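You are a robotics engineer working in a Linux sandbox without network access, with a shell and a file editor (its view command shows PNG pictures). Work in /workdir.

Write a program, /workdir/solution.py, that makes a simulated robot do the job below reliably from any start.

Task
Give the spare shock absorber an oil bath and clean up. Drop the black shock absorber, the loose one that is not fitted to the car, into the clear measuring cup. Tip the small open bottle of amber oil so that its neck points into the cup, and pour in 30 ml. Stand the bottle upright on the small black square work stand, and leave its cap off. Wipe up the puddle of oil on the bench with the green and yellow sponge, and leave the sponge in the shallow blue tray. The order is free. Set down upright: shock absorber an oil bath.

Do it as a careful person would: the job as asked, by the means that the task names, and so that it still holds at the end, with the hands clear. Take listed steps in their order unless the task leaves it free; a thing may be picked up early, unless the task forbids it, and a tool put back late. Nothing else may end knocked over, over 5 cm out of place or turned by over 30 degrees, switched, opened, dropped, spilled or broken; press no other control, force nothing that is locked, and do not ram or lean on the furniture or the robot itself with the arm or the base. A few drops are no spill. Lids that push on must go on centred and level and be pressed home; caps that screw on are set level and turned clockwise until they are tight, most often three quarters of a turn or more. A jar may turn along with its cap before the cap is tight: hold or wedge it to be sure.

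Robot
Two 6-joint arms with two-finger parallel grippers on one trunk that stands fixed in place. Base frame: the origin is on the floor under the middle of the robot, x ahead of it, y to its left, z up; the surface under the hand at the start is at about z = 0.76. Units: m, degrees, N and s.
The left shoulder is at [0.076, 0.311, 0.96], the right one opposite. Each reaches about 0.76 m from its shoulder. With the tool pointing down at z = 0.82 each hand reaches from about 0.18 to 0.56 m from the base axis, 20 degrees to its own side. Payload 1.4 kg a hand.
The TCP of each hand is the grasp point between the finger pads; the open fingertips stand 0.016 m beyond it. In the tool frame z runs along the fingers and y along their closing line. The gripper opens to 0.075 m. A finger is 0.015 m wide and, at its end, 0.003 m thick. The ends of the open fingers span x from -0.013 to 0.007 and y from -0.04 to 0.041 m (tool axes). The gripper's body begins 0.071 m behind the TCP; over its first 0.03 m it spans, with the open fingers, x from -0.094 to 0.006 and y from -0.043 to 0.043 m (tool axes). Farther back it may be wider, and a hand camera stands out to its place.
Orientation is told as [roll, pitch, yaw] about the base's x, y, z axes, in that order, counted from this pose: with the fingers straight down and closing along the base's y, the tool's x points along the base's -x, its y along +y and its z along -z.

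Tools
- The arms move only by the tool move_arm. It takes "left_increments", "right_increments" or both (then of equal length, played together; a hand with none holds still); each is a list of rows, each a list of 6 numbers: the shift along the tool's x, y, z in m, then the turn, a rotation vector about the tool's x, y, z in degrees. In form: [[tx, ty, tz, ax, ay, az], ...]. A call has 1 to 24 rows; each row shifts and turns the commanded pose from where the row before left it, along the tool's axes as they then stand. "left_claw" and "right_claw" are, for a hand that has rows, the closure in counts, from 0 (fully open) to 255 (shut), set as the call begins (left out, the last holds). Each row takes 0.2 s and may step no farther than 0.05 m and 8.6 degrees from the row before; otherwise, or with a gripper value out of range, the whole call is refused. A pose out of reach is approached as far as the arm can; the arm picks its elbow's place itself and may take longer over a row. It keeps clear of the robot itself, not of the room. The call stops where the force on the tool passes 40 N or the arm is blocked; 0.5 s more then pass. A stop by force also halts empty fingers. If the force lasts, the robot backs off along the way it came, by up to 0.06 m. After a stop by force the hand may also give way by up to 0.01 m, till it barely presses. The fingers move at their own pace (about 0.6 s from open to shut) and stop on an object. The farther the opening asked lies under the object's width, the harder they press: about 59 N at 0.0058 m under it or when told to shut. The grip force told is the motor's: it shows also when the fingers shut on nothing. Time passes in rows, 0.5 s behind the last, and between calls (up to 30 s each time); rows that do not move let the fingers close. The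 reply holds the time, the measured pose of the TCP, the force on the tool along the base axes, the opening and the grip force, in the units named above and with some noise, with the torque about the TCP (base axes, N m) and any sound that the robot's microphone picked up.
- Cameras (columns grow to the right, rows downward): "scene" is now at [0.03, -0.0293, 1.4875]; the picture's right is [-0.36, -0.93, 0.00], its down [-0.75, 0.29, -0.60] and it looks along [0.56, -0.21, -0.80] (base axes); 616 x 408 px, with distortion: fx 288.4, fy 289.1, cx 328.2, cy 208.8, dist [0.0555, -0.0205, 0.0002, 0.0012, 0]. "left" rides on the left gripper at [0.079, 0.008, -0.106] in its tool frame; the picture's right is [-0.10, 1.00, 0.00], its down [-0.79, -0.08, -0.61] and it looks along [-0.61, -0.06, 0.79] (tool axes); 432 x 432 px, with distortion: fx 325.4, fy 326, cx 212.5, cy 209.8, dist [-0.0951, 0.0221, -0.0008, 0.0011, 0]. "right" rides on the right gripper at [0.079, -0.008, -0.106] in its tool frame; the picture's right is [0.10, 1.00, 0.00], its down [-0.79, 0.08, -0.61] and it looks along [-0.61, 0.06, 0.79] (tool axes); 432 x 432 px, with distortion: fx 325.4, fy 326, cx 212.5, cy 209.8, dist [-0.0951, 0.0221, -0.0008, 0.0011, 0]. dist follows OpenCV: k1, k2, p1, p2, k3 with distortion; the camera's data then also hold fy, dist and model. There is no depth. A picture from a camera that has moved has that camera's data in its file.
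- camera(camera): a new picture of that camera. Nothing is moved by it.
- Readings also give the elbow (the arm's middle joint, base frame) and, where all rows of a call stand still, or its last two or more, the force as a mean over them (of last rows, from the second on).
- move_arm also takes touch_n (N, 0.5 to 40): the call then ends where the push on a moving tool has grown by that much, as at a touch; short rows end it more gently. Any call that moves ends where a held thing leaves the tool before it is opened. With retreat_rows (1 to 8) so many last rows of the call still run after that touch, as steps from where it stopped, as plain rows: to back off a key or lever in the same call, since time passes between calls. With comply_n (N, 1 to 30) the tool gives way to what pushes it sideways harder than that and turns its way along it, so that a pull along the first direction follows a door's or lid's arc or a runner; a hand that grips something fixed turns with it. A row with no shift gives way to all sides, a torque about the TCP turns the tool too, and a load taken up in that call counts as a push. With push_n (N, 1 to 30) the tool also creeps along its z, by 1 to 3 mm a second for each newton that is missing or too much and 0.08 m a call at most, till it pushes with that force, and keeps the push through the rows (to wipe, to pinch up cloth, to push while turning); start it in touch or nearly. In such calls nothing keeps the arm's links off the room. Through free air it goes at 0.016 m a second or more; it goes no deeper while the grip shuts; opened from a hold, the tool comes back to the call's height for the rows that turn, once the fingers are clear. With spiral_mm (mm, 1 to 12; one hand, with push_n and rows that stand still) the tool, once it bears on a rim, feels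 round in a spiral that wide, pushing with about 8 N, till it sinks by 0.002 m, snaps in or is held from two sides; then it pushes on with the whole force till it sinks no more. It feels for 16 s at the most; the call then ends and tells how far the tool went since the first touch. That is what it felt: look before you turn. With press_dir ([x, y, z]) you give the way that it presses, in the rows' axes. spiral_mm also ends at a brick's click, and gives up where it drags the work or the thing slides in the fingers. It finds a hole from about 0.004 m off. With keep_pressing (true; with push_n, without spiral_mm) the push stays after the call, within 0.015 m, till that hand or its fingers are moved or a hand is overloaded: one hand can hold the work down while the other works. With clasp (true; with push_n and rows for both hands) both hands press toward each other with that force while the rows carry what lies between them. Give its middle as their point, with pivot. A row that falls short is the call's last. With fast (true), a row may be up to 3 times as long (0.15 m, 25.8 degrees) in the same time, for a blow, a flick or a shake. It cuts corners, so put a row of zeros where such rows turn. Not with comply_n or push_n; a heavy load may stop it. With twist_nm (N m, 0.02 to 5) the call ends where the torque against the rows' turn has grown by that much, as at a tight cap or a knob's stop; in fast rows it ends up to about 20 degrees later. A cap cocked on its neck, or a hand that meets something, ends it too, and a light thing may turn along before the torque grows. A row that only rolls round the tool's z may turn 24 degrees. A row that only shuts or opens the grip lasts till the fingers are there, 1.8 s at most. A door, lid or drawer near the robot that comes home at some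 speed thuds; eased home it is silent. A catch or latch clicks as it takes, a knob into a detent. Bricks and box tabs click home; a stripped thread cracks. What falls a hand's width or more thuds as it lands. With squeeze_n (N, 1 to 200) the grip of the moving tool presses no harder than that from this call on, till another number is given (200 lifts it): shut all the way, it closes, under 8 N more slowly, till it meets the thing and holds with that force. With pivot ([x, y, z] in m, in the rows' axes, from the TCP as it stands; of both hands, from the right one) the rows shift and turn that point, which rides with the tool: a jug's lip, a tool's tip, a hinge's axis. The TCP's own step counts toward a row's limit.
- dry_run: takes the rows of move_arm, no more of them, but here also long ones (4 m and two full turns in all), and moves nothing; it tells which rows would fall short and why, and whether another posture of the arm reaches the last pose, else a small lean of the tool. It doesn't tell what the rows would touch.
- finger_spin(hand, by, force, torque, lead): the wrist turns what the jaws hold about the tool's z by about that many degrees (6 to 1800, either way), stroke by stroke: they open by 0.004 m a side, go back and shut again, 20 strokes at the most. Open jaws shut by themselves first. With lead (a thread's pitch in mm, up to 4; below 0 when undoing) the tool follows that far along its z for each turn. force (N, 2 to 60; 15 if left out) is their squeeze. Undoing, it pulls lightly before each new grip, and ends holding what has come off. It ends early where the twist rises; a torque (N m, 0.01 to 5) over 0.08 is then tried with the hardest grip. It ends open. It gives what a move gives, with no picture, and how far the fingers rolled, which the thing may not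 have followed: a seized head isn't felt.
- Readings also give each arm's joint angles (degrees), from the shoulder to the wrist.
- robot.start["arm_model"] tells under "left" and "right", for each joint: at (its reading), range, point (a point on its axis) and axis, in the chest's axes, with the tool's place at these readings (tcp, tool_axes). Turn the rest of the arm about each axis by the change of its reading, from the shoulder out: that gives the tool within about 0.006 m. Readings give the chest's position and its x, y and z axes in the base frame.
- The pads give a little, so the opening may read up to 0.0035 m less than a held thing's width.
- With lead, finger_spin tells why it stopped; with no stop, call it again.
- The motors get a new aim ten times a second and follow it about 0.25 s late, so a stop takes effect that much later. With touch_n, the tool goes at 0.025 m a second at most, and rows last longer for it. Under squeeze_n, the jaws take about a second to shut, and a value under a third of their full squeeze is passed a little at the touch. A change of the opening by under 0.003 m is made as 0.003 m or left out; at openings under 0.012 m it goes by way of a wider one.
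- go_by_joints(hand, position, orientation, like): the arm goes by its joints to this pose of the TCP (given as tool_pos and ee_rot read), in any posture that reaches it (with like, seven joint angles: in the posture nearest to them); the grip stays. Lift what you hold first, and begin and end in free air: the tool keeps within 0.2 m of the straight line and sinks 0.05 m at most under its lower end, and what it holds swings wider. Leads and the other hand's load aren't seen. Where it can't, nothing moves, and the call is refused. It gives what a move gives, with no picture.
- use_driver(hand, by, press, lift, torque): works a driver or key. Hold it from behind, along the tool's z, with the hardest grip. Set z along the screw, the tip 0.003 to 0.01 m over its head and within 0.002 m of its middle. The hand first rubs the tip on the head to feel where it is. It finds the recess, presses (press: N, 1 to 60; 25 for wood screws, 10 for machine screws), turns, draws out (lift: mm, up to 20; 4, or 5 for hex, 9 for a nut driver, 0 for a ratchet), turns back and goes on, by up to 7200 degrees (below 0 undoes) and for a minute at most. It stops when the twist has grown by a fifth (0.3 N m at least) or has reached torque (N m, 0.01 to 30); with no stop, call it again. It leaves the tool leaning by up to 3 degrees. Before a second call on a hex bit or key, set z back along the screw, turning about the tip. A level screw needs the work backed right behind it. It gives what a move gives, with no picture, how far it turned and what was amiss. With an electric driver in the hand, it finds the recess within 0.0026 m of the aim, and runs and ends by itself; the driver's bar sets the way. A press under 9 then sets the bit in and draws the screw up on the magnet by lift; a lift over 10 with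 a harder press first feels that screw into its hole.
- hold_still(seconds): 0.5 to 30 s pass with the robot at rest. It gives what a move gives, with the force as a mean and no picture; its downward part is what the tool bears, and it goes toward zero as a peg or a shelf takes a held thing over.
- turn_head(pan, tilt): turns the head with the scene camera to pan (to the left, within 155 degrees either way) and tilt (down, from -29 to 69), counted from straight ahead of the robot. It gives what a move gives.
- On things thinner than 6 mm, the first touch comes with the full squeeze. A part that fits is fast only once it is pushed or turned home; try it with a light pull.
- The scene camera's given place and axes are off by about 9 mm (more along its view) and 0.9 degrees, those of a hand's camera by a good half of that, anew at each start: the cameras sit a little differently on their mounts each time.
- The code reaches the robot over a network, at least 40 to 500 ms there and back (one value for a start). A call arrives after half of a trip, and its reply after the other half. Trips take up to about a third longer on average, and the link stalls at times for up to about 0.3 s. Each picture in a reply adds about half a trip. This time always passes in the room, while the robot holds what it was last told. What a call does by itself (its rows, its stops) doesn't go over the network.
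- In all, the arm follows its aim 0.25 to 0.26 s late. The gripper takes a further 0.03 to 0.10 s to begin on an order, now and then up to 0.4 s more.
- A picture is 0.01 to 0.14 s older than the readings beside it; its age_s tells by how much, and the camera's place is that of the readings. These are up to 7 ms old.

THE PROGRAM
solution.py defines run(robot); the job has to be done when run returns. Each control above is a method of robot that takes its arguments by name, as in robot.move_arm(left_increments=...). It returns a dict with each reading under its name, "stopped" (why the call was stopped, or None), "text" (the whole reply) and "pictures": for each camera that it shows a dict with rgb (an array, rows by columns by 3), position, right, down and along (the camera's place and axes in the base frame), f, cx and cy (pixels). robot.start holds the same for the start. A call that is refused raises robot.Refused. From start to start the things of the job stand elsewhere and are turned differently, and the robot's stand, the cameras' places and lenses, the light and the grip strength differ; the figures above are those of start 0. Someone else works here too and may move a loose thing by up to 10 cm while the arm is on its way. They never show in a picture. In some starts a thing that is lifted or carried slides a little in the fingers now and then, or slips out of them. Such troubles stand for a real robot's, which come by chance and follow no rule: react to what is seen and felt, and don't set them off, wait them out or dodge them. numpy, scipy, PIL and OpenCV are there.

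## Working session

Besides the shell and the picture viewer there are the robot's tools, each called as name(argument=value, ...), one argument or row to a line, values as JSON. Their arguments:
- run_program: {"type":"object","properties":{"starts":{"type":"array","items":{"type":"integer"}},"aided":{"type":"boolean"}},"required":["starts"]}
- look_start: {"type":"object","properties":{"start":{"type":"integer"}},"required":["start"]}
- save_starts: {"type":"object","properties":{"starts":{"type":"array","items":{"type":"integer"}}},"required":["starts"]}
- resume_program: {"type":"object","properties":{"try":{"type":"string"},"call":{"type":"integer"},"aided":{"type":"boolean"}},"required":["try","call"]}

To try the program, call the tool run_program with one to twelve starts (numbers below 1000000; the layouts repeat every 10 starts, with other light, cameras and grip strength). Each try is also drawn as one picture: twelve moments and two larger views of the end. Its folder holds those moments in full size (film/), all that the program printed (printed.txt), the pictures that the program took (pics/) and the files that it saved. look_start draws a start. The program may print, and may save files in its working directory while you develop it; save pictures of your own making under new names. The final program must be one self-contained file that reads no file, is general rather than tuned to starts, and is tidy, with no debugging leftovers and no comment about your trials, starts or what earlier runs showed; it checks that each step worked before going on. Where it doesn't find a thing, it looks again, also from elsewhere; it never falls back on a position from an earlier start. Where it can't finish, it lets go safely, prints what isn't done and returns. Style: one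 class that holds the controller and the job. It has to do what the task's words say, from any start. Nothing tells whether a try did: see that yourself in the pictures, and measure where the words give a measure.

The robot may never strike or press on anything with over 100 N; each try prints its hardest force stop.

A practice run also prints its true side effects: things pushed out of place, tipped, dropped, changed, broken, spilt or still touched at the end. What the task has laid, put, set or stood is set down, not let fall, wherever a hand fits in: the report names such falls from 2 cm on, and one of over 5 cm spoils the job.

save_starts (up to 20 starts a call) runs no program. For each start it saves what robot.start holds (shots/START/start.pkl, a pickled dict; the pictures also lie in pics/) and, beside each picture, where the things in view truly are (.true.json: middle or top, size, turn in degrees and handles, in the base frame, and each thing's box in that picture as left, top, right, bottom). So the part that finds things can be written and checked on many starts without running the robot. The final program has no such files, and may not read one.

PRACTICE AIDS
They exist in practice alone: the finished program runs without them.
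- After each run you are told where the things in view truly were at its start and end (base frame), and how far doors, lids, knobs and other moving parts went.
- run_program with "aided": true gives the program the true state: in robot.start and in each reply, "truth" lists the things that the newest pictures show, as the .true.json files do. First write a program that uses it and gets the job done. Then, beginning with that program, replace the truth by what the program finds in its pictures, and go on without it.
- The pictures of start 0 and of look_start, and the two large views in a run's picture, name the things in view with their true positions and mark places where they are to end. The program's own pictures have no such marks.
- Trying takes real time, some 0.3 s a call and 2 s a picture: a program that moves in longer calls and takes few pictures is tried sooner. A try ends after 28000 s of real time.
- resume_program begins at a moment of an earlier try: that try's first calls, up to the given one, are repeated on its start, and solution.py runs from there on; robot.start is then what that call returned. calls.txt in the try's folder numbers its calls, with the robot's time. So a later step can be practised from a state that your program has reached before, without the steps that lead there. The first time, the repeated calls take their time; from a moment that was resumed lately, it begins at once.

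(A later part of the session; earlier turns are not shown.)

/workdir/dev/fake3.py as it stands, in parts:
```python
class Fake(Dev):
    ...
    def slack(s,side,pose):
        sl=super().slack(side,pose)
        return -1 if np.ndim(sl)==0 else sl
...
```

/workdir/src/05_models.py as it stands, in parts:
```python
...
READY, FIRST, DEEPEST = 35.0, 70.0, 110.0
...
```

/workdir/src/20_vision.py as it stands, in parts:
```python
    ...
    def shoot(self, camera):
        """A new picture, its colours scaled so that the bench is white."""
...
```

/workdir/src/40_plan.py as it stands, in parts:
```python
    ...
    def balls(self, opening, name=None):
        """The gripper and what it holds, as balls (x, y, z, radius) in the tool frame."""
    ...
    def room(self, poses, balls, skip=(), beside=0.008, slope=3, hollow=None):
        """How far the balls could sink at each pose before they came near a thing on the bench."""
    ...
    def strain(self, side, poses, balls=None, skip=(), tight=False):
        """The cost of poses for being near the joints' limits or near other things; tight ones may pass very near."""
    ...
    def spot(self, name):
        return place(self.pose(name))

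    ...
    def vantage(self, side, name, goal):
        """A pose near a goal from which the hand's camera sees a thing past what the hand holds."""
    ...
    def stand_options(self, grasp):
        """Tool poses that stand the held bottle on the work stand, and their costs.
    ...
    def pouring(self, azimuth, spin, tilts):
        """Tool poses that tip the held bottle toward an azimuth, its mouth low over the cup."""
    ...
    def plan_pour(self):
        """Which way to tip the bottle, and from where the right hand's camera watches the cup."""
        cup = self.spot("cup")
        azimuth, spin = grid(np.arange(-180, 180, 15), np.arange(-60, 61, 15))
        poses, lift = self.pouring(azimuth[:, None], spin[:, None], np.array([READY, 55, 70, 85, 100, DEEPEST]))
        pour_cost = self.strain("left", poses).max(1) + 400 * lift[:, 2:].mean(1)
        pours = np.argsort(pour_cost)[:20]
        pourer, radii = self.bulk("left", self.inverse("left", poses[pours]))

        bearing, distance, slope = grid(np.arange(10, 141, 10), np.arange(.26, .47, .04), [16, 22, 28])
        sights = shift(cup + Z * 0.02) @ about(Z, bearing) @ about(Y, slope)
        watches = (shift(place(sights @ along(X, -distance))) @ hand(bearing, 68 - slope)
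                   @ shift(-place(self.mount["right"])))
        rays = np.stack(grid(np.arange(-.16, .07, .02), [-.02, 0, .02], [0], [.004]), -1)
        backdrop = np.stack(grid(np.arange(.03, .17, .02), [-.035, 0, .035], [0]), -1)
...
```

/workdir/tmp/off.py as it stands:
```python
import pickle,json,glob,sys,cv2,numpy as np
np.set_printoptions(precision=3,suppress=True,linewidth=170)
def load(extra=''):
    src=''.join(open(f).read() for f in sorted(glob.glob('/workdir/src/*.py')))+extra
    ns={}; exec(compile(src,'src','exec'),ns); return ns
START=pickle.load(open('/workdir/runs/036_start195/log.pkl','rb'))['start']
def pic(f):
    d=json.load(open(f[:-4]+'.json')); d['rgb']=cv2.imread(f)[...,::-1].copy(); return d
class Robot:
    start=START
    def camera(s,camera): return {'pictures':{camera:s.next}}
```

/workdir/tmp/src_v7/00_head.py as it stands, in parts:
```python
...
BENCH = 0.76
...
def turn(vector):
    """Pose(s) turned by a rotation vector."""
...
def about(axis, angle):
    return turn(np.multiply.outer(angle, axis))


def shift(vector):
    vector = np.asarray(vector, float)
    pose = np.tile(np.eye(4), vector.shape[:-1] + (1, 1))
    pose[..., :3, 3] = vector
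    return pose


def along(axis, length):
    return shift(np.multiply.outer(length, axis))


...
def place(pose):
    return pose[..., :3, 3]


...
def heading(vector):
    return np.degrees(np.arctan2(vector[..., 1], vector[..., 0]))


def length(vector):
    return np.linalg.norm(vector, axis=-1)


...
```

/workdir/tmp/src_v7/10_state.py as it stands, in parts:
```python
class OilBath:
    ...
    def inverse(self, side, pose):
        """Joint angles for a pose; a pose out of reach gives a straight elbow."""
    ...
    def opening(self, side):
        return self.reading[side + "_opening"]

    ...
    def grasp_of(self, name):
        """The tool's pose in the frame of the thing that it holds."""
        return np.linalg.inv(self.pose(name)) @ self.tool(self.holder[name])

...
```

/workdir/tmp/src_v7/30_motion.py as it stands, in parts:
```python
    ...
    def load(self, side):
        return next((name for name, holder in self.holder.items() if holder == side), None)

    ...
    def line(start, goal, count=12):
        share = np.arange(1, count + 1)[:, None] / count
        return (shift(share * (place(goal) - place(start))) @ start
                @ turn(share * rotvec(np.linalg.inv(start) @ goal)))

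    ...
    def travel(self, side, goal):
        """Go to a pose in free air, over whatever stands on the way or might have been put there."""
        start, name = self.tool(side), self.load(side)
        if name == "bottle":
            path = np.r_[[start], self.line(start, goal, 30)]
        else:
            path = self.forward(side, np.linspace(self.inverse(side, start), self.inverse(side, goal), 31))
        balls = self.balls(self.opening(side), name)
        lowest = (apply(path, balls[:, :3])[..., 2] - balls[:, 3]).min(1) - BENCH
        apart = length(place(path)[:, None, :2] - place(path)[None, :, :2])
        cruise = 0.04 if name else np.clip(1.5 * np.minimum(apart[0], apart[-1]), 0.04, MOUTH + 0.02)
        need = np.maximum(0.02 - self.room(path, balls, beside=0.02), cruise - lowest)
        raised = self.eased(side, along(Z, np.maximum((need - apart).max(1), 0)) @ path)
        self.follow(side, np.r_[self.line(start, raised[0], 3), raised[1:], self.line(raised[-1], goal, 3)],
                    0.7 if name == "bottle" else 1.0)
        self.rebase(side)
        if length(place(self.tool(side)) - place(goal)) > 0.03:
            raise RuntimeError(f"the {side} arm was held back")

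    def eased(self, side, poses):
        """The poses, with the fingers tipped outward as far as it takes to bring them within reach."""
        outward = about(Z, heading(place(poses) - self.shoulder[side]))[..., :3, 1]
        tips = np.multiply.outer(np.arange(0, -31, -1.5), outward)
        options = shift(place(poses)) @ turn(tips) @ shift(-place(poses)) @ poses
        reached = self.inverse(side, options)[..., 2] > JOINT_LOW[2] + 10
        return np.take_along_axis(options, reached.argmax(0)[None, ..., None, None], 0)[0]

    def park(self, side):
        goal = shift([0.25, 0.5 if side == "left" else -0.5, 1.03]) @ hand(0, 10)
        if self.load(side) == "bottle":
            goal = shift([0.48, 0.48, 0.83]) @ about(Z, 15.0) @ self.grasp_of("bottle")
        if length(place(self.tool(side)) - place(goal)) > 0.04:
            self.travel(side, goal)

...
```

View /workdir/tmp/a.png

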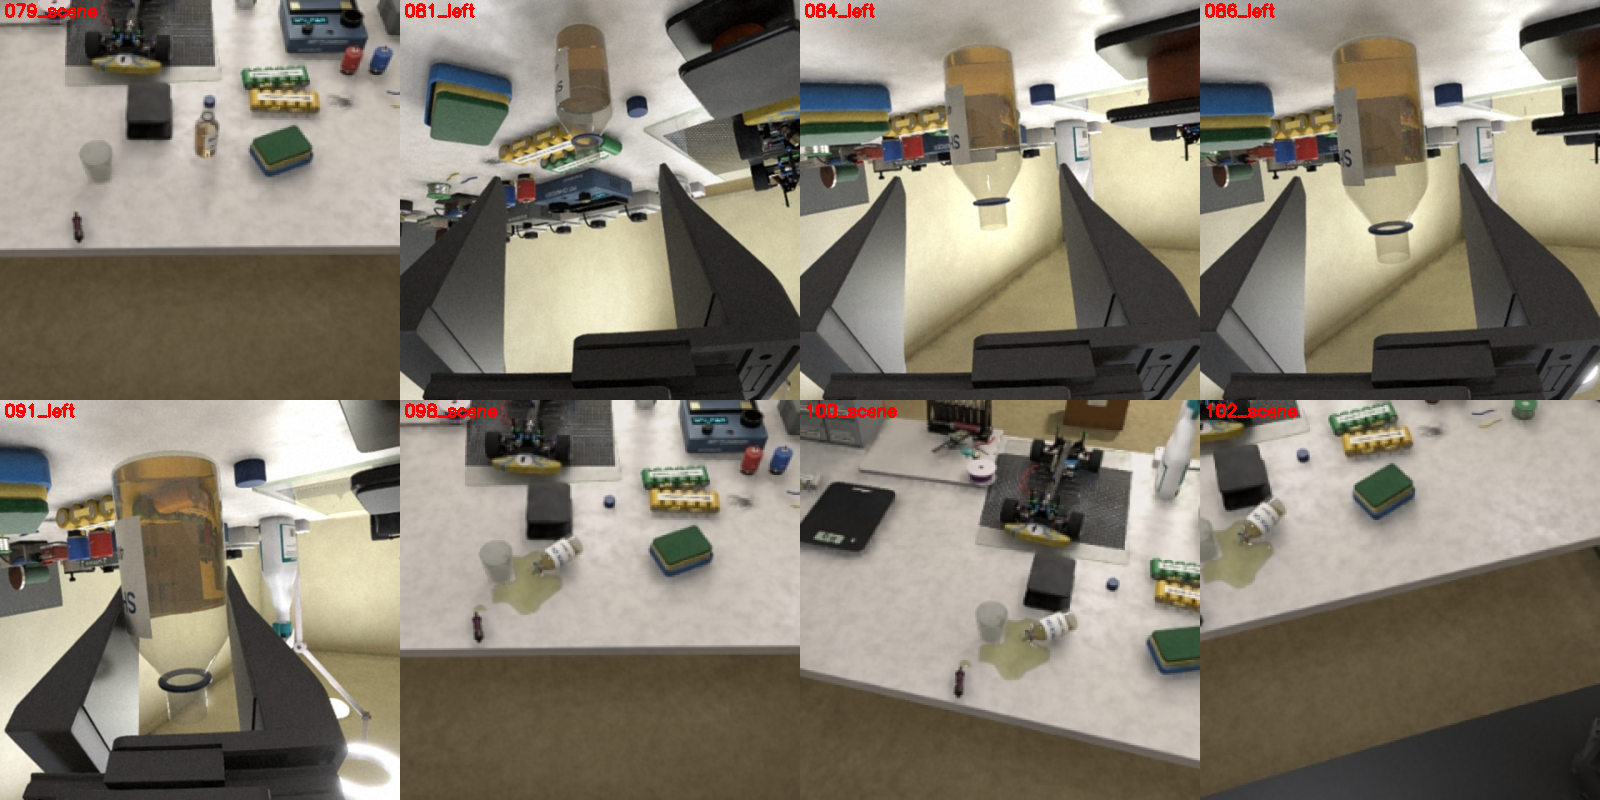

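```bash
cd /workdir && cp -r src tmp/src_v8 && python - <<'E'
def sub(f,a,b):
    s=open(f).read(); assert s.count(a)==1,(f,a,s.count(a)); open(f,'w').write(s.replace(a,b))
sub('src/30_motion.py','''        """Go to a pose in free air, over whatever stands on the way or might have been put there."""
        start, name = self.tool(side), self.load(side)
        if name == "bottle":
            path = np.r_[[start], self.line(start, goal, 30)]
''','''        """Go to a pose in free air, over whatever stands on the way or might have been put there.

        The open bottle is carried upright and no higher than need be; it tilts only on the spot.
        """
        start, name = self.tool(side), self.load(side)
        ends, climb = np.array([start, goal]), np.zeros(31)
        if name == "bottle":
            climb[[0, -1]] = ends[:, 2, 3] - ends[:, 2, 3].min()
            first, last = along(Z, -climb[[0, -1]]) @ self.upright(ends)
            path = np.r_[[first], self.line(first, last, 30)]
''')
sub('src/30_motion.py','np.linspace(self.inverse(side, start), self.inverse(side, goal), 31))','np.linspace(*self.inverse(side, ends), 31))')
sub('src/30_motion.py','''        need = np.maximum(0.02 - self.room(path, balls, beside=0.02), cruise - lowest)
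        raised = self.eased(side, along(Z, np.maximum((need - apart).max(1), 0)) @ path)
''','''        need = np.max([0.02 - self.room(path, balls, beside=0.02), cruise - lowest, climb], 0)
        raised = self.eased(side, along(Z, (need - apart).max(1)) @ path)
''')
sub('src/30_motion.py','''    def eased(self''','''    def upright(self, poses):
        """Poses of the left tool, turned on the spot so that the bottle in it is upright."""
        axes = (poses @ np.linalg.inv(self.grasp_of("bottle")))[:, :3, 2]
        tilts = np.degrees(np.arctan2(length(axes[:, :2]), axes[:, 2]))
        back = turn(-tilts[:, None] * about(Z, heading(axes))[:, :3, 1])
        return shift(place(poses)) @ back @ shift(-place(poses)) @ poses

    def eased(self''')
E
cat > tmp/b4.py <<'E'
"""b4.py: the bottle's trips offline: slack, tilt, height, room"""
import sys; sys.path.insert(0,'/workdir/tmp')
from off import *
ns=load(); O=ns['OilBath']; globals().update({k:ns[k] for k in 'place about along Y Z X heading length shift READY BENCH'.split()})
class J(O):
    at=None
    def note(s,k,*a):
        if k=='pour plan': s.pp=a
    def tool(s,side,state=None): return s.at if s.at is not None and side=='left' else super().tool(side,state)
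    def rebase(s,side): pass
    def follow(s,side,path,pace=1):
        path=np.r_[[s.tool(side)],path]; b=path@np.linalg.inv(s.grasp_of('bottle')); t=np.degrees(np.arccos(np.clip(b[4:-3,2,2],-1,1)))
        h=1000*(b[:,2,3]-BENCH); room=s.room(path,s.balls(s.opening(side),'bottle'))
        s.o.append('sl%3.0f t%2.0f h%3.0f/%3.0f/%3.0f/%3.0f r%2.0f'%(s.slack(side,path).min(),t.max(),h[0],h[19],h.max(),h[-1],1000*room.min())); s.at=path[-1]
KEYS=('state','cov','anchor','holder','reading','posture','white','done','support','misses','puddle','poured')
seen={}
for d in sorted(glob.glob('/workdir/runs/*/log.pkl'))[::-1]:
    lay=d.split('/')[-2][-1]
    if seen.get(lay,0)>=int(sys.argv[1]) or int(d.split('/')[-2][:3])<21: continue
    L=pickle.load(open(d,'rb')); sh=[e for e in L['log'] if e[0]=='shoot']
    k=next((k for k,e in enumerate(sh) if e[2]['holder'].get('bottle')),None)
    if k is None or not any(e[0]=='assume' and e[1]=='bottle' for e in L['log']): continue
    seen[lay]=seen.get(lay,0)+1; sc=[e for e in sh[:k] if L['pics'][e[1]]['camera']=='scene'][-1]
    R=Robot(); R.start=L['start']; j=J(R); sn=pickle.loads(pickle.dumps(sh[k][2])); j.o=[]
    for key in KEYS: setattr(j,key,sn.get(key,{}))
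    R.next=L['pics'][sc[1]]; j.shoot('scene'); R.next=L['pics'][sh[k][1]]; j.shoot('left')
    az,sp,w=j.plan_pour(); ready=j.pouring(az,sp,np.array(READY))[0]
    poses,cost=j.stand_options(j.grasp_of('bottle')); goal=poses[cost.argmin()]; v=j.vantage('left','stand',goal)
    j.travel('left',ready); j.travel('left',v); j.travel('left',along(Z,.025)@goal); j.at=ready; j.park('left')
    print(d.split('/')[-2][-3:],'%4.0f %3.0f'%(az,sp),' | '.join(j.o))
E
python tmp/b4.py 2 | sort -k1.3,1.3
```

```text
160 -105 -15 sl 20 t 0 h 32/ 70/ 92/ 92 r19 | sl 20 t 0 h 92/ 82/102/102 r19 | sl 34 t 0 h102/ 75/102/ 75 r25 | sl 20 t 0 h 92/ 70/ 92/ 70 r19
210   60  15 sl 29 t 0 h 33/ 56/ 92/ 92 r19 | sl 29 t 0 h 92/ 82/108/108 r19 | sl 42 t 0 h108/ 75/108/ 75 r20 | sl 29 t 0 h 92/ 70/ 92/ 70 r19
191   60  15 sl 28 t 0 h 33/ 40/ 92/ 92 r19 | sl 28 t 0 h 92/ 81/108/108 r19 | sl 32 t 0 h108/ 75/108/ 75 r25 | sl 28 t 0 h 92/ 70/ 92/ 70 r19
221   60  15 sl 28 t 0 h 34/ 40/ 92/ 92 r18 | sl 28 t 0 h 92/ 81/109/109 r18 | sl 32 t 0 h109/ 75/109/ 75 r25 | sl 28 t 0 h 92/ 70/ 92/ 70 r18
212 -105 -15 sl -3 t15 h 36/ 61/ 92/ 92 r17 | sl -3 t10 h 92/ 82/108/108 r18 | sl 13 t 0 h108/ 75/108/ 75 r25 | sl -3 t10 h 92/ 70/ 92/ 70 r17
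212 -105 -15 sl -3 t15 h 37/ 62/ 92/ 92 r17 | sl -3 t10 h 92/ 83/107/107 r19 | sl 15 t 0 h107/ 75/107/ 75 r25 | sl -3 t10 h 92/ 70/ 92/ 70 r17
183   60  15 sl 31 t 0 h 37/ 80/ 92/ 92 r19 | sl 31 t 0 h 92/ 83/107/107 r19 | sl 37 t 0 h107/ 75/107/ 75 r25 | sl 31 t 0 h 92/ 70/ 92/ 70 r19
193   60  15 sl 31 t 0 h 39/ 80/ 92/ 92 r18 | sl 13 t 0 h 92/ 81/109/109 r18 | sl 13 t 0 h109/ 75/109/ 75 r25 | sl 31 t 0 h 92/ 70/ 92/ 70 r18
214 -105 -30 sl 28 t 0 h 32/ 72/ 93/ 93 r18 | sl 28 t 0 h 93/ 99/108/108 r30 | sl 11 t 0 h108/ 75/108/ 75 r20 | sl 28 t 0 h 93/ 70/ 93/ 70 r18
224 -105 -30 sl 28 t 0 h 32/ 71/ 93/ 93 r18 | sl 13 t 0 h 93/ 82/108/108 r18 | sl 12 t 0 h108/ 75/108/ 75 r20 | sl 28 t 0 h 93/ 70/ 93/ 70 r18
195   90  30 sl 31 t 0 h 30/ 70/ 93/ 93 r20 | sl 20 t 0 h 93/ 84/102/102 r20 | sl 20 t 0 h102/ 75/102/ 75 r25 | sl 31 t 0 h 93/ 70/ 93/ 70 r20
195  -90 -30 sl 24 t 0 h 30/ 70/ 93/ 93 r20 | sl 20 t 0 h 93/ 83/102/102 r20 | sl 20 t 0 h102/ 75/102/ 75 r25 | sl 24 t 0 h 93/ 70/ 93/ 70 r20
226 -105 -15 sl 10 t 9 h 31/ 65/ 92/ 92 r18 | sl 11 t 5 h 92/ 84/108/108 r18 | sl 12 t 0 h108/ 75/108/ 75 r20 | sl 10 t 3 h 92/ 70/ 92/ 70 r18
226 -105 -15 sl 11 t 9 h 44/ 65/ 92/ 92 r17 | sl 12 t 4 h 92/ 83/109/109 r17 | sl 12 t 0 h109/ 75/109/ 75 r20 | sl 11 t 3 h 92/ 70/ 92/ 70 r17
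177   60  15 sl 28 t 0 h 37/ 40/ 92/ 92 r19 | sl 28 t 0 h 92/ 82/102/102 r19 | sl 38 t 0 h102/ 75/102/ 75 r25 | sl 28 t 0 h 92/ 70/ 92/ 70 r19
217   60  15 sl 29 t 0 h 35/ 40/ 92/ 92 r19 | sl 29 t 0 h 92/ 82/102/102 r19 | sl 37 t 0 h102/ 75/102/ 75 r25 | sl 29 t 0 h 92/ 70/ 92/ 70 r19
138 -105 -15 sl -6 t 0 h 34/ 70/ 92/ 92 r19 | sl -6 t 0 h 92/ 82/107/107 r19 | sl 50 t 0 h107/ 75/107/ 75 r22 | sl -6 t 0 h 92/ 70/ 92/ 70 r19
178 -105 -15 sl -5 t 0 h 35/ 70/ 92/ 92 r19 | sl -5 t 0 h 92/ 82/107/107 r19 | sl 45 t 0 h107/ 75/107/ 75 r25 | sl -5 t 0 h 92/ 70/ 92/ 70 r19
199 -105 -15 sl  6 t 0 h 30/ 70/ 92/ 92 r20 | sl  6 t 0 h 92/ 83/101/101 r20 | sl 36 t 0 h101/ 75/101/ 75 r25 | sl  6 t 0 h 92/ 70/ 92/ 70 r20
229 -105 -15 sl  7 t 0 h 37/ 70/ 92/ 92 r19 | sl  7 t 0 h 92/ 82/102/102 r19 | sl 36 t 0 h102/ 75/102/ 75 r25 | sl  7 t 0 h 92/ 70/ 92/ 70 r19
```

```bash
cd /workdir && python - <<'E'
def sub(f,a,b):
    s=open(f).read(); assert s.count(a)==1,(f,a,s.count(a)); open(f,'w').write(s.replace(a,b))
sub('src/30_motion.py','so that the bottle in it is upright."""','so that the bottle is as upright as the joints allow."""')
sub('src/30_motion.py','''        back = turn(-tilts[:, None] * about(Z, heading(axes))[:, :3, 1])
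        return shift(place(poses)) @ back @ shift(-place(poses)) @ poses
''','''        tips = np.multiply.outer(np.linspace(-1, 0, 15), tilts[:, None] * about(Z, heading(axes))[:, :3, 1])
        options = shift(place(poses)) @ turn(tips) @ shift(-place(poses)) @ poses
        return options[np.minimum(self.slack("left", options), 10).argmax(0), np.arange(len(poses))]
''')
E
python tmp/b4.py 1 | sort -k1.3,1.3; ./build.sh
```

```text
210   60  15 sl 29 t 0 h 33/ 56/ 92/ 92 r19 | sl 29 t 0 h 92/ 82/108/108 r19 | sl 42 t 0 h108/ 75/108/ 75 r20 | sl 29 t 0 h 92/ 70/ 92/ 70 r19
221   60  15 sl 28 t 0 h 34/ 40/ 92/ 92 r18 | sl 28 t 0 h 92/ 81/109/109 r18 | sl 32 t 0 h109/ 75/109/ 75 r25 | sl 28 t 0 h 92/ 70/ 92/ 70 r18
212 -105 -15 sl 12 t32 h 37/ 47/ 92/ 92 r20 | sl 12 t32 h 92/ 85/107/107 r20 | sl 15 t 0 h107/ 75/107/ 75 r25 | sl 12 t32 h 92/ 72/ 92/ 70 r44
193   60  15 sl 31 t 0 h 39/ 80/ 92/ 92 r18 | sl 13 t 0 h 92/ 81/109/109 r18 | sl 13 t 0 h109/ 75/109/ 75 r25 | sl 31 t 0 h 92/ 70/ 92/ 70 r18
224 -105 -30 sl 28 t 0 h 32/ 71/ 93/ 93 r18 | sl 13 t 0 h 93/ 82/108/108 r18 | sl 12 t 0 h108/ 75/108/ 75 r20 | sl 28 t 0 h 93/ 70/ 93/ 70 r18
195  -90 -30 sl 24 t 0 h 30/ 70/ 93/ 93 r20 | sl 20 t 0 h 93/ 83/102/102 r20 | sl 20 t 0 h102/ 75/102/ 75 r25 | sl 24 t 0 h 93/ 70/ 93/ 70 r20
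226 -105 -15 sl 11 t32 h 44/ 68/ 92/ 92 r20 | sl 11 t32 h 92/ 86/109/109 r20 | sl 12 t 0 h109/ 75/109/ 75 r20 | sl 11 t32 h 92/ 73/ 92/ 70 r43
217   60  15 sl 29 t 0 h 35/ 40/ 92/ 92 r19 | sl 29 t 0 h 92/ 82/102/102 r19 | sl 37 t 0 h102/ 75/102/ 75 r25 | sl 29 t 0 h 92/ 70/ 92/ 70 r19
178 -105 -15 sl 10 t12 h 35/ 71/ 92/ 92 r20 | sl 10 t12 h 92/ 82/107/107 r20 | sl 45 t 0 h107/ 75/107/ 75 r25 | sl 10 t12 h 92/ 70/ 92/ 70 r20
229 -105 -15 sl 10 t 5 h 37/ 71/ 92/ 92 r19 | sl 12 t 5 h 92/ 82/102/102 r19 | sl 36 t 0 h102/ 75/102/ 75 r25 | sl 12 t 5 h 92/ 70/ 92/ 70 r19
1597 solution.py
```

```bash
cd /workdir && cp src/40_plan.py tmp/40_keep.py && sed -i "s/print(d.split('\/')\[-2\]\[-3:\],'%4.0f %3.0f'%(az,sp),' | '.join(j.o))/print(d.split('\/')[-2][-3:],'%4.0f %3.0f'%(az,sp),j.o[0],'| watch',*['%.2f'%x for x in j.pp[3:]],np.round(j.pp[2]*1000).astype(int))/" tmp/b4.py && python tmp/b4.py 1 | sort -k1.3,1.3 && python - <<'E'
def sub(f,a,b):
    s=open(f).read(); assert s.count(a)==1,(f,a,s.count(a)); open(f,'w').write(s.replace(a,b))
sub('/workdir/src/40_plan.py','''        pour_cost = self.strain("left", poses).max(1) + 400 * lift[:, 2:].mean(1)
''','''        arrival = self.upright(poses[:, 0]) @ np.linalg.inv(self.grasp_of("bottle"))
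        pour_cost = self.strain("left", poses).max(1) + 400 * lift[:, 2:].mean(1) + 20 * length(arrival[:, :2, 2])
''')
E
echo; python tmp/b4.py 1 | sort -k1.3,1.3
```

```text
210   60  15 sl 29 t 0 h 33/ 56/ 92/ 92 r19 | watch 90.00 0.42 16.00 0.13 0.04 28.95 [121  62  47  30  21  25]
221   60  15 sl 28 t 0 h 34/ 40/ 92/ 92 r18 | watch 100.00 0.38 16.00 0.12 0.04 28.15 [121  62  47  30  22  27]
212 -105 -15 sl 12 t32 h 37/ 47/ 92/ 92 r20 | watch 90.00 0.42 16.00 0.12 0.04 28.72 [121  62  47  30  20  24]
193   60  15 sl 31 t 0 h 39/ 80/ 92/ 92 r18 | watch 100.00 0.38 16.00 0.12 0.04 28.07 [121  62  47  30  22  27]
224 -105 -30 sl 28 t 0 h 32/ 71/ 93/ 93 r18 | watch 80.00 0.42 16.00 0.12 0.04 31.13 [121  69  50  38  27  31]
195  -90 -30 sl 24 t 0 h 30/ 70/ 93/ 93 r20 | watch 70.00 0.46 16.00 0.12 0.03 33.15 [121  65  51  32  29  41]
226 -105 -15 sl 11 t32 h 44/ 68/ 92/ 92 r20 | watch 90.00 0.42 16.00 0.12 0.04 28.93 [121  62  47  30  19  23]
217   60  15 sl 29 t 0 h 35/ 40/ 92/ 92 r19 | watch 100.00 0.38 16.00 0.12 0.05 27.77 [121  62  47  30  21  25]
178 -105 -15 sl 10 t12 h 35/ 71/ 92/ 92 r20 | watch 90.00 0.42 16.00 0.12 0.04 28.95 [121  62  47  30  21  25]
229 -105 -15 sl 10 t 5 h 37/ 71/ 92/ 92 r19 | watch 90.00 0.42 16.00 0.12 0.04 29.09 [121  62  47  30  21  26]

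210   60  15 sl 29 t 0 h 33/ 56/ 92/ 92 r19 | watch 90.00 0.42 16.00 0.13 0.04 28.95 [121  62  47  30  21  25]
221   60  15 sl 28 t 0 h 34/ 40/ 92/ 92 r18 | watch 100.00 0.38 16.00 0.12 0.04 28.15 [121  62  47  30  22  27]
212  -90 -15 sl 16 t 0 h 37/ 62/ 92/ 92 r20 | watch 80.00 0.46 16.00 0.14 0.03 29.88 [121  62  47  30  20  24]
193   60  15 sl 31 t 0 h 39/ 80/ 92/ 92 r18 | watch 100.00 0.38 16.00 0.12 0.04 28.07 [121  62  47  30  22  27]
224 -105 -30 sl 28 t 0 h 32/ 71/ 93/ 93 r18 | watch 80.00 0.42 16.00 0.12 0.04 31.13 [121  69  50  38  27  31]
195  -90 -30 sl 24 t 0 h 30/ 70/ 93/ 93 r20 | watch 70.00 0.46 16.00 0.12 0.03 33.15 [121  65  51  32  29  41]
226   60  30 sl 24 t 0 h 44/ 44/ 93/ 93 r18 | watch 90.00 0.38 16.00 0.11 0.04 30.20 [121  71  50  39  28  32]
217   60  15 sl 29 t 0 h 35/ 40/ 92/ 92 r19 | watch 100.00 0.38 16.00 0.12 0.05 27.77 [121  62  47  30  21  25]
178   60  30 sl 43 t 0 h 35/ 41/ 93/ 93 r19 | watch 90.00 0.38 16.00 0.11 0.04 30.11 [121  65  50  32  30  36]
229 -105 -15 sl 10 t 5 h 37/ 71/ 92/ 92 r19 | watch 90.00 0.42 16.00 0.12 0.04 30.84 [121  62  47  30  21  26]
```

```bash
cd /workdir && python - <<'E'
def sub(f,a,b):
    s=open(f).read(); assert s.count(a)==1,(f,a,s.count(a)); open(f,'w').write(s.replace(a,b))
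sub('/workdir/src/40_plan.py','''        arrival = self.upright(poses[:, 0]) @ np.linalg.inv(self.grasp_of("bottle"))
        pour_cost = self.strain("left", poses).max(1) + 400 * lift[:, 2:].mean(1) + 20 * length(arrival[:, :2, 2])
''','''        carried = self.upright(poses[:, 0]) @ np.linalg.inv(self.grasp_of("bottle"))
        pour_cost = self.strain("left", poses).max(1) + 400 * lift[:, 2:].mean(1) + 20 * length(carried[:, :2, 2])
''')
E
./build.sh; cat tmp/mv.py | head -20
```

```text
1598 solution.py
"""list every call in which a thing that is not held moved"""
from rp import *
for f in sorted(glob.glob(f'/workdir/runs/{sys.argv[1]}*/log.pkl')):
    L=pickle.load(open(f,'rb')); last={}; steps=[]
    for l in open(f.replace('log.pkl','out.txt')):
        if l.startswith('=='): steps.append((float(l.split()[-1]),l.split()[1]))
    prev=None; o=[]; sn={"holder":{}}
    for e in L['log']:
        if e[0]=='sent':
            for n,full in NAMES.items():
                t=e[5].get(full)
                if not t: continue
                c=np.array(t.get('centre') or t['top'])
                if n in last and n not in sys.argv[2:]:
                    d=length((c-last[n])[:2])
                    if d>.0016 and n not in(e[4],prev and prev[4]) and n not in sn['holder']: o.append('%s %.0fmm@%.0f(%s,%s%s)'%(n,d*1000,e[3]['t'],[s for a,s in steps if a<e[3]['t']][-1],e[1][0],len(e[2])))
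                last[n]=c
            prev=e
        if e[0]=='shoot': sn=e[2]
        elif not last: sn={'holder':{}}
```

run_program(
  starts=[232,234,236,238],
  aided=true,
)

```text
start 232: the program ran to its end; ended at 298 s after 168 calls; force stops 0; side effects: none; picture: runs/052_start232/film.png
truly, at the start (base frame, m): shock absorber middle [0.506, 0.197, 0.768], turned -7.0 degrees; measuring cup middle [0.558, 0.275, 0.79], turned 0.0 degrees; shock oil bottle middle [0.575, -0.028, 0.814], turned 178.0 degrees; car work stand top [0.67, 0.1, 0.81], turned 180.0 degrees; sponge middle [0.421, -0.134, 0.776]; parts tray middle [0.549, -0.167, 0.77], turned -51.0 degrees; motor wire middle [0.701, -0.412, 0.762], turned -80.0 degrees; battery pack middle [0.705, -0.17, 0.771], turned -94.0 degrees; motor wire middle [0.736, -0.412, 0.762], turned -90.0 degrees; battery pack middle [0.775, -0.16, 0.771], turned -87.0 degrees; electric motor middle [0.805, -0.32, 0.787], turned -90.0 degrees; electric motor middle [0.805, -0.38, 0.787], turned -90.0 degrees; oil bottle cap middle [0.71, -0.02, 0.768], turned -90.0 degrees
truly, at the end (base frame, m): shock absorber middle [0.57, 0.275, 0.793], turned -162.0 degrees; measuring cup middle [0.56, 0.275, 0.79], turned 0.0 degrees; shock oil bottle middle [0.668, 0.099, 0.864], turned -157.0 degrees; car work stand top [0.67, 0.1, 0.81], turned -180.0 degrees; sponge middle [0.545, -0.161, 0.78]; parts tray middle [0.544, -0.162, 0.77], turned -52.0 degrees
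truly, parts that move: front left car wheel turns from 0 (shut) to 360 (open) degrees: -0 at the start, -0 to -0 on the way, -0 at the end; left steering hub turns from -18 (shut) to 18 (open) degrees: -0 at the start, -0 to -0 on the way, -0 at the end; front suspension arm turns from 0 (shut) to 6 (open) degrees: -0 at the start, -0 to -0 on the way, -0 at the end; front suspension arm turns from 0 (shut) to 6 (open) degrees: -0 at the start, -0 to -0 on the way, -0 at the end; front right car wheel turns from 0 (shut) to 360 (open) degrees: -0 at the start, -0 to -0 on the way, -0 at the end; right steering hub turns from -18 (shut) to 18 (open) degrees: -0 at the start, -0 to -0 on the way, -0 at the end; kitchen scale tare button slides from 0 (shut) to 2 (open) mm: -0 at the start, -0 to -0 on the way, -0 at the end; charger mode dial turns from 0 (shut) to 120 (open) degrees: 0 at the start, 0 to 0 on the way, 0 at the end
The cup was last measured at 29.3 ml of oil.

start 234: the program ran to its end; ended at 364 s after 163 calls; force stops 0; side effects: none; picture: runs/052_start234/film.png
truly, at the start (base frame, m): shock absorber middle [0.467, 0.166, 0.768], turned 20.0 degrees; measuring cup middle [0.585, 0.138, 0.79], turned -154.0 degrees; shock oil bottle middle [0.64, -0.057, 0.814], turned -15.0 degrees; car work stand top [0.72, 0.05, 0.81], turned 180.0 degrees; sponge middle [0.466, -0.14, 0.776]; parts tray middle [0.621, -0.187, 0.77], turned 110.0 degrees
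truly, at the end (base frame, m): shock absorber middle [0.599, 0.135, 0.794], turned -166.0 degrees; measuring cup middle [0.588, 0.137, 0.79], turned -153.0 degrees; shock oil bottle middle [0.707, 0.057, 0.864], turned -5.0 degrees; car work stand top [0.72, 0.05, 0.81], turned 180.0 degrees; sponge middle [0.623, -0.197, 0.78]; parts tray middle [0.622, -0.197, 0.77], turned 112.0 degrees
truly, parts that move: front left car wheel turns from 0 (shut) to 360 (open) degrees: -0 at the start, -0 to -0 on the way, -0 at the end; front suspension arm turns from 0 (shut) to 6 (open) degrees: -0 at the start, -0 to -0 on the way, -0 at the end; front suspension arm turns from 0 (shut) to 6 (open) degrees: -0 at the start, -0 to -0 on the way, -0 at the end; front right car wheel turns from 0 (shut) to 360 (open) degrees: -0 at the start, -0 to -0 on the way, -0 at the end; right steering hub turns from -18 (shut) to 18 (open) degrees: -0 at the start, -0 to -0 on the way, -0 at the end; kitchen scale tare button slides from 0 (shut) to 2 (open) mm: -0 at the start, -0 to -0 on the way, -0 at the end; left steering hub turns from -18 (shut) to 18 (open) degrees: -0 at the start, -0 to -0 on the way, -0 at the end; charger mode dial turns from 0 (shut) to 120 (open) degrees: 0 at the start, 0 to 0 on the way, 0 at the end
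The cup was last measured at 29.9 ml of oil.

start 236: the program ran to its end; ended at 336 s after 172 calls; force stops 0; side effects: none; picture: runs/052_start236/film.png
truly, at the start (base frame, m): shock absorber middle [0.466, 0.08, 0.768], turned -9.0 degrees; measuring cup middle [0.569, 0.163, 0.79], turned 62.0 degrees; shock oil bottle middle [0.652, -0.041, 0.814], turned 143.0 degrees; car work stand top [0.72, 0.05, 0.81], turned 180.0 degrees; sponge middle [0.482, -0.202, 0.776]; parts tray middle [0.653, -0.199, 0.77], turned 38.0 degrees
truly, at the end (base frame, m): shock absorber middle [0.584, 0.157, 0.793], turned -173.0 degrees; measuring cup middle [0.576, 0.161, 0.79], turned 61.0 degrees; shock oil bottle middle [0.721, 0.051, 0.864], turned 164.0 degrees; car work stand top [0.72, 0.05, 0.81], turned 180.0 degrees; sponge middle [0.656, -0.204, 0.78]; parts tray middle [0.655, -0.203, 0.77], turned 40.0 degrees
truly, parts that move: front left car wheel turns from 0 (shut) to 360 (open) degrees: -0 at the start, -0 to -0 on the way, -0 at the end; front suspension arm turns from 0 (shut) to 6 (open) degrees: -0 at the start, -0 to -0 on the way, -0 at the end; front suspension arm turns from 0 (shut) to 6 (open) degrees: -0 at the start, -0 to -0 on the way, -0 at the end; right steering hub turns from -18 (shut) to 18 (open) degrees: -0 at the start, -0 to -0 on the way, -0 at the end; front right car wheel turns from 0 (shut) to 360 (open) degrees: -0 at the start, -0 to -0 on the way, -0 at the end; left steering hub turns from -18 (shut) to 18 (open) degrees: -0 at the start, -0 to -0 on the way, -0 at the end; charger mode dial turns from 0 (shut) to 120 (open) degrees: 0 at the start, 0 to 0 on the way, 0 at the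 end; motor shaft turns from 0 (shut) to 360 (open) degrees: 0 at the start, 0 to 0 on the way, 0 at the end
The cup was last measured at 29.3 ml of oil.

start 238: the program ran to its end; ended at 262 s after 161 calls; force stops 0; side effects: none; picture: runs/052_start238/film.png
truly, at the start (base frame, m): shock absorber middle [0.387, 0.299, 0.768], turned -100.0 degrees; measuring cup middle [0.494, 0.248, 0.79], turned -74.0 degrees; shock oil bottle middle [0.565, 0.025, 0.814], turned -147.0 degrees; car work stand top [0.62, 0.15, 0.81], turned 180.0 degrees; sponge middle [0.436, -0.04, 0.776]; parts tray middle [0.52, -0.2, 0.77], turned -157.0 degrees; motor wire middle [0.651, -0.362, 0.762], turned -80.0 degrees; motor wire middle [0.686, -0.362, 0.762], turned -90.0 degrees; battery pack middle [0.655, -0.12, 0.771], turned -94.0 degrees; electric motor middle [0.755, -0.27, 0.787], turned -90.0 degrees; electric motor middle [0.755, -0.33, 0.787], turned -90.0 degrees; battery pack middle [0.725, -0.11, 0.771], turned -87.0 degrees; car work stand middle [0.62, 0.15, 0.785], turned -90.0 degrees; soldering iron middle [0.75, -0.488, 0.794], turned -90.0 degrees; oil bottle cap middle [0.66, 0.03, 0.768], turned -90.0 degrees; white-rimmed spare wheel middle [0.66, -0.63, 0.774], turned -90.0 degrees
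truly, at the end (base frame, m): shock absorber middle [0.509, 0.249, 0.794], turned 21.0 degrees; measuring cup middle [0.498, 0.248, 0.79], turned -74.0 degrees; shock oil bottle middle [0.624, 0.147, 0.864], turned -121.0 degrees; car work stand top [0.62, 0.15, 0.81], turned 180.0 degrees; sponge middle [0.513, -0.199, 0.78]; parts tray middle [0.513, -0.199, 0.77], turned -158.0 degrees
truly, parts that move: front left car wheel turns from 0 (shut) to 360 (open) degrees: -0 at the start, -0 to -0 on the way, -0 at the end; left steering hub turns from -18 (shut) to 18 (open) degrees: -0 at the start, -0 to -0 on the way, -0 at the end; front suspension arm turns from 0 (shut) to 6 (open) degrees: -0 at the start, -0 to -0 on the way, -0 at the end; front suspension arm turns from 0 (shut) to 6 (open) degrees: -0 at the start, -0 to -0 on the way, -0 at the end; right steering hub turns from -18 (shut) to 18 (open) degrees: -0 at the start, -0 to -0 on the way, -0 at the end; front right car wheel turns from 0 (shut) to 360 (open) degrees: -0 at the start, -0 to -0 on the way, -0 at the end; kitchen scale tare button slides from 0 (shut) to 2 (open) mm: -0 at the start, -0 to -0 on the way, -0 at the end; charger mode dial turns from 0 (shut) to 120 (open) degrees: 0 at the start, 0 to 0 on the way, 0 at the end
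The cup was last measured at 29.0 ml of oil.
```

```bash
cd /workdir && for d in runs/052_*; do echo $d; grep -E "pour plan|pulse|TROUBLE|REMARK|rebased|(releasing) (bottle)" $d/out.txt | cut -c1-130; done
```

```text
runs/052_start232
  pour plan -90.0 -15.0 [0.1207 0.062  0.0474 0.03   0.0203 0.0243] 90.0 0.46 16.0 0.141 0.0399 29.995
  pulse 68.1356 73.1356 0 0.0 0.0
  pulse 72.626 77.626 0 0.0 0.0
  pulse 77.5087 82.5087 0 0.0 0.0
  pulse 82.4961 87.4961 0 3.9487 3.9487
  pulse 86.1568 94.1568 0 13.861 17.8097
  pulse 89.5365 93.1105 0 9.5709 27.3806
  pulse 89.7803 90.6803 0 1.9546 29.3352
  releasing bottle e(-5 0 2) t1/0 [0.668, 0.098, 0.864] 0 tool [0.6659 0.0973 0.8663] open 0.0421 [-1.7, 0.6, 2.4]
runs/052_start234
  pour plan -105.0 -30.0 [0.121  0.0646 0.0498 0.0314 0.0292 0.0406] 80.0 0.42 16.0 0.1187 0.0448 31.7094
  pulse 70.0 75.0 0 0.0 0.0
  pulse 74.9321 79.9321 0 0.0 0.0
  pulse 79.9321 84.9321 0 0.0 0.0
  pulse 83.5443 88.5443 0 6.3797 6.3797
  pulse 86.0088 94.0088 0 8.2856 14.6653
  pulse 91.0099 95.8068 0 12.2691 26.9343
  pulse 90.3093 91.2093 0 1.2326 28.167
  pulse 90.1686 91.0686 0 1.6972 29.8642
  releasing bottle e(1 8 1) t4/3 [0.704, 0.058, 0.865] 3 tool [0.7038 0.0666 0.8696] open 0.0419 [-0.7, 0.1, 1.6]
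runs/052_start236
  pour plan 60.0 30.0 [0.121  0.0646 0.0497 0.0313 0.0276 0.0315] 90.0 0.38 16.0 0.1124 0.0371 29.409
  pulse 69.9603 74.9603 0 0.0 0.0
  pulse 74.8087 79.8087 0 0.0 0.0
  pulse 79.7665 84.7665 0 0.0 0.0
  pulse 84.6736 89.6736 0 2.4052 2.4052
  pulse 88.8043 96.8043 0 14.7612 17.1664
  pulse 91.7294 95.5536 0 6.8537 24.02
  pulse 93.269 94.4279 0 2.1702 26.1902
  pulse 93.7045 94.6045 0 1.9591 28.1493
  pulse 93.8266 94.7266 0 1.1269 29.2762
  releasing bottle e(7 12 1) t1/0 [0.721, 0.052, 0.864] 0 tool [0.728  0.0634 0.8667] open 0.043 [-4.2, 0.9, 2.6]
runs/052_start238
  pour plan -90.0 -15.0 [0.1207 0.062  0.0474 0.03   0.0199 0.0246] 90.0 0.46 16.0 0.1408 0.041 29.9807
  pulse 69.8819 74.8819 0 0.0 0.0
  pulse 74.8819 79.8819 0 0.0 0.0
  pulse 79.7771 84.7771 0 0.0 0.0
  pulse 84.7018 89.7018 0 4.3583 4.3583
  pulse 88.249 96.249 0 14.304 18.6622
  pulse 91.4811 94.7235 0 6.3671 25.0293
  pulse 92.3715 93.2715 0 1.8371 26.8664
  pulse 92.5845 93.4845 0 2.1419 29.0083
  releasing bottle e(6 0 1) t1/1 [0.624, 0.147, 0.864] 1 tool [0.6291 0.1472 0.8634] open 0.0432 [-1.6, 0.1, 3.3]
```

```bash
cd /workdir && cat final.sh && ./final.sh && wc solution.py && awk 'length>120' solution.py | wc -l && grep -nE "note|pickle|truth|open\(|imwrite|savez|np\.save" solution.py; cp solution.py tmp/final_v9.py; python -c "import ast;ast.parse(open('solution.py').read());print('ok')"
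```

```text
#!/bin/bash
# tidy build without dev notes
cd /workdir; cat $(ls src/*.py | grep -v 98_note) | grep -v "self.note(" > solution.py
printf '\n\ndef run(robot):\n    OilBath(robot).run()\n' >> solution.py
python -c "import ast;ast.parse(open('solution.py').read())"; wc -l solution.py
1512 solution.py
 1512  9744 82541 solution.py
0
ok
```

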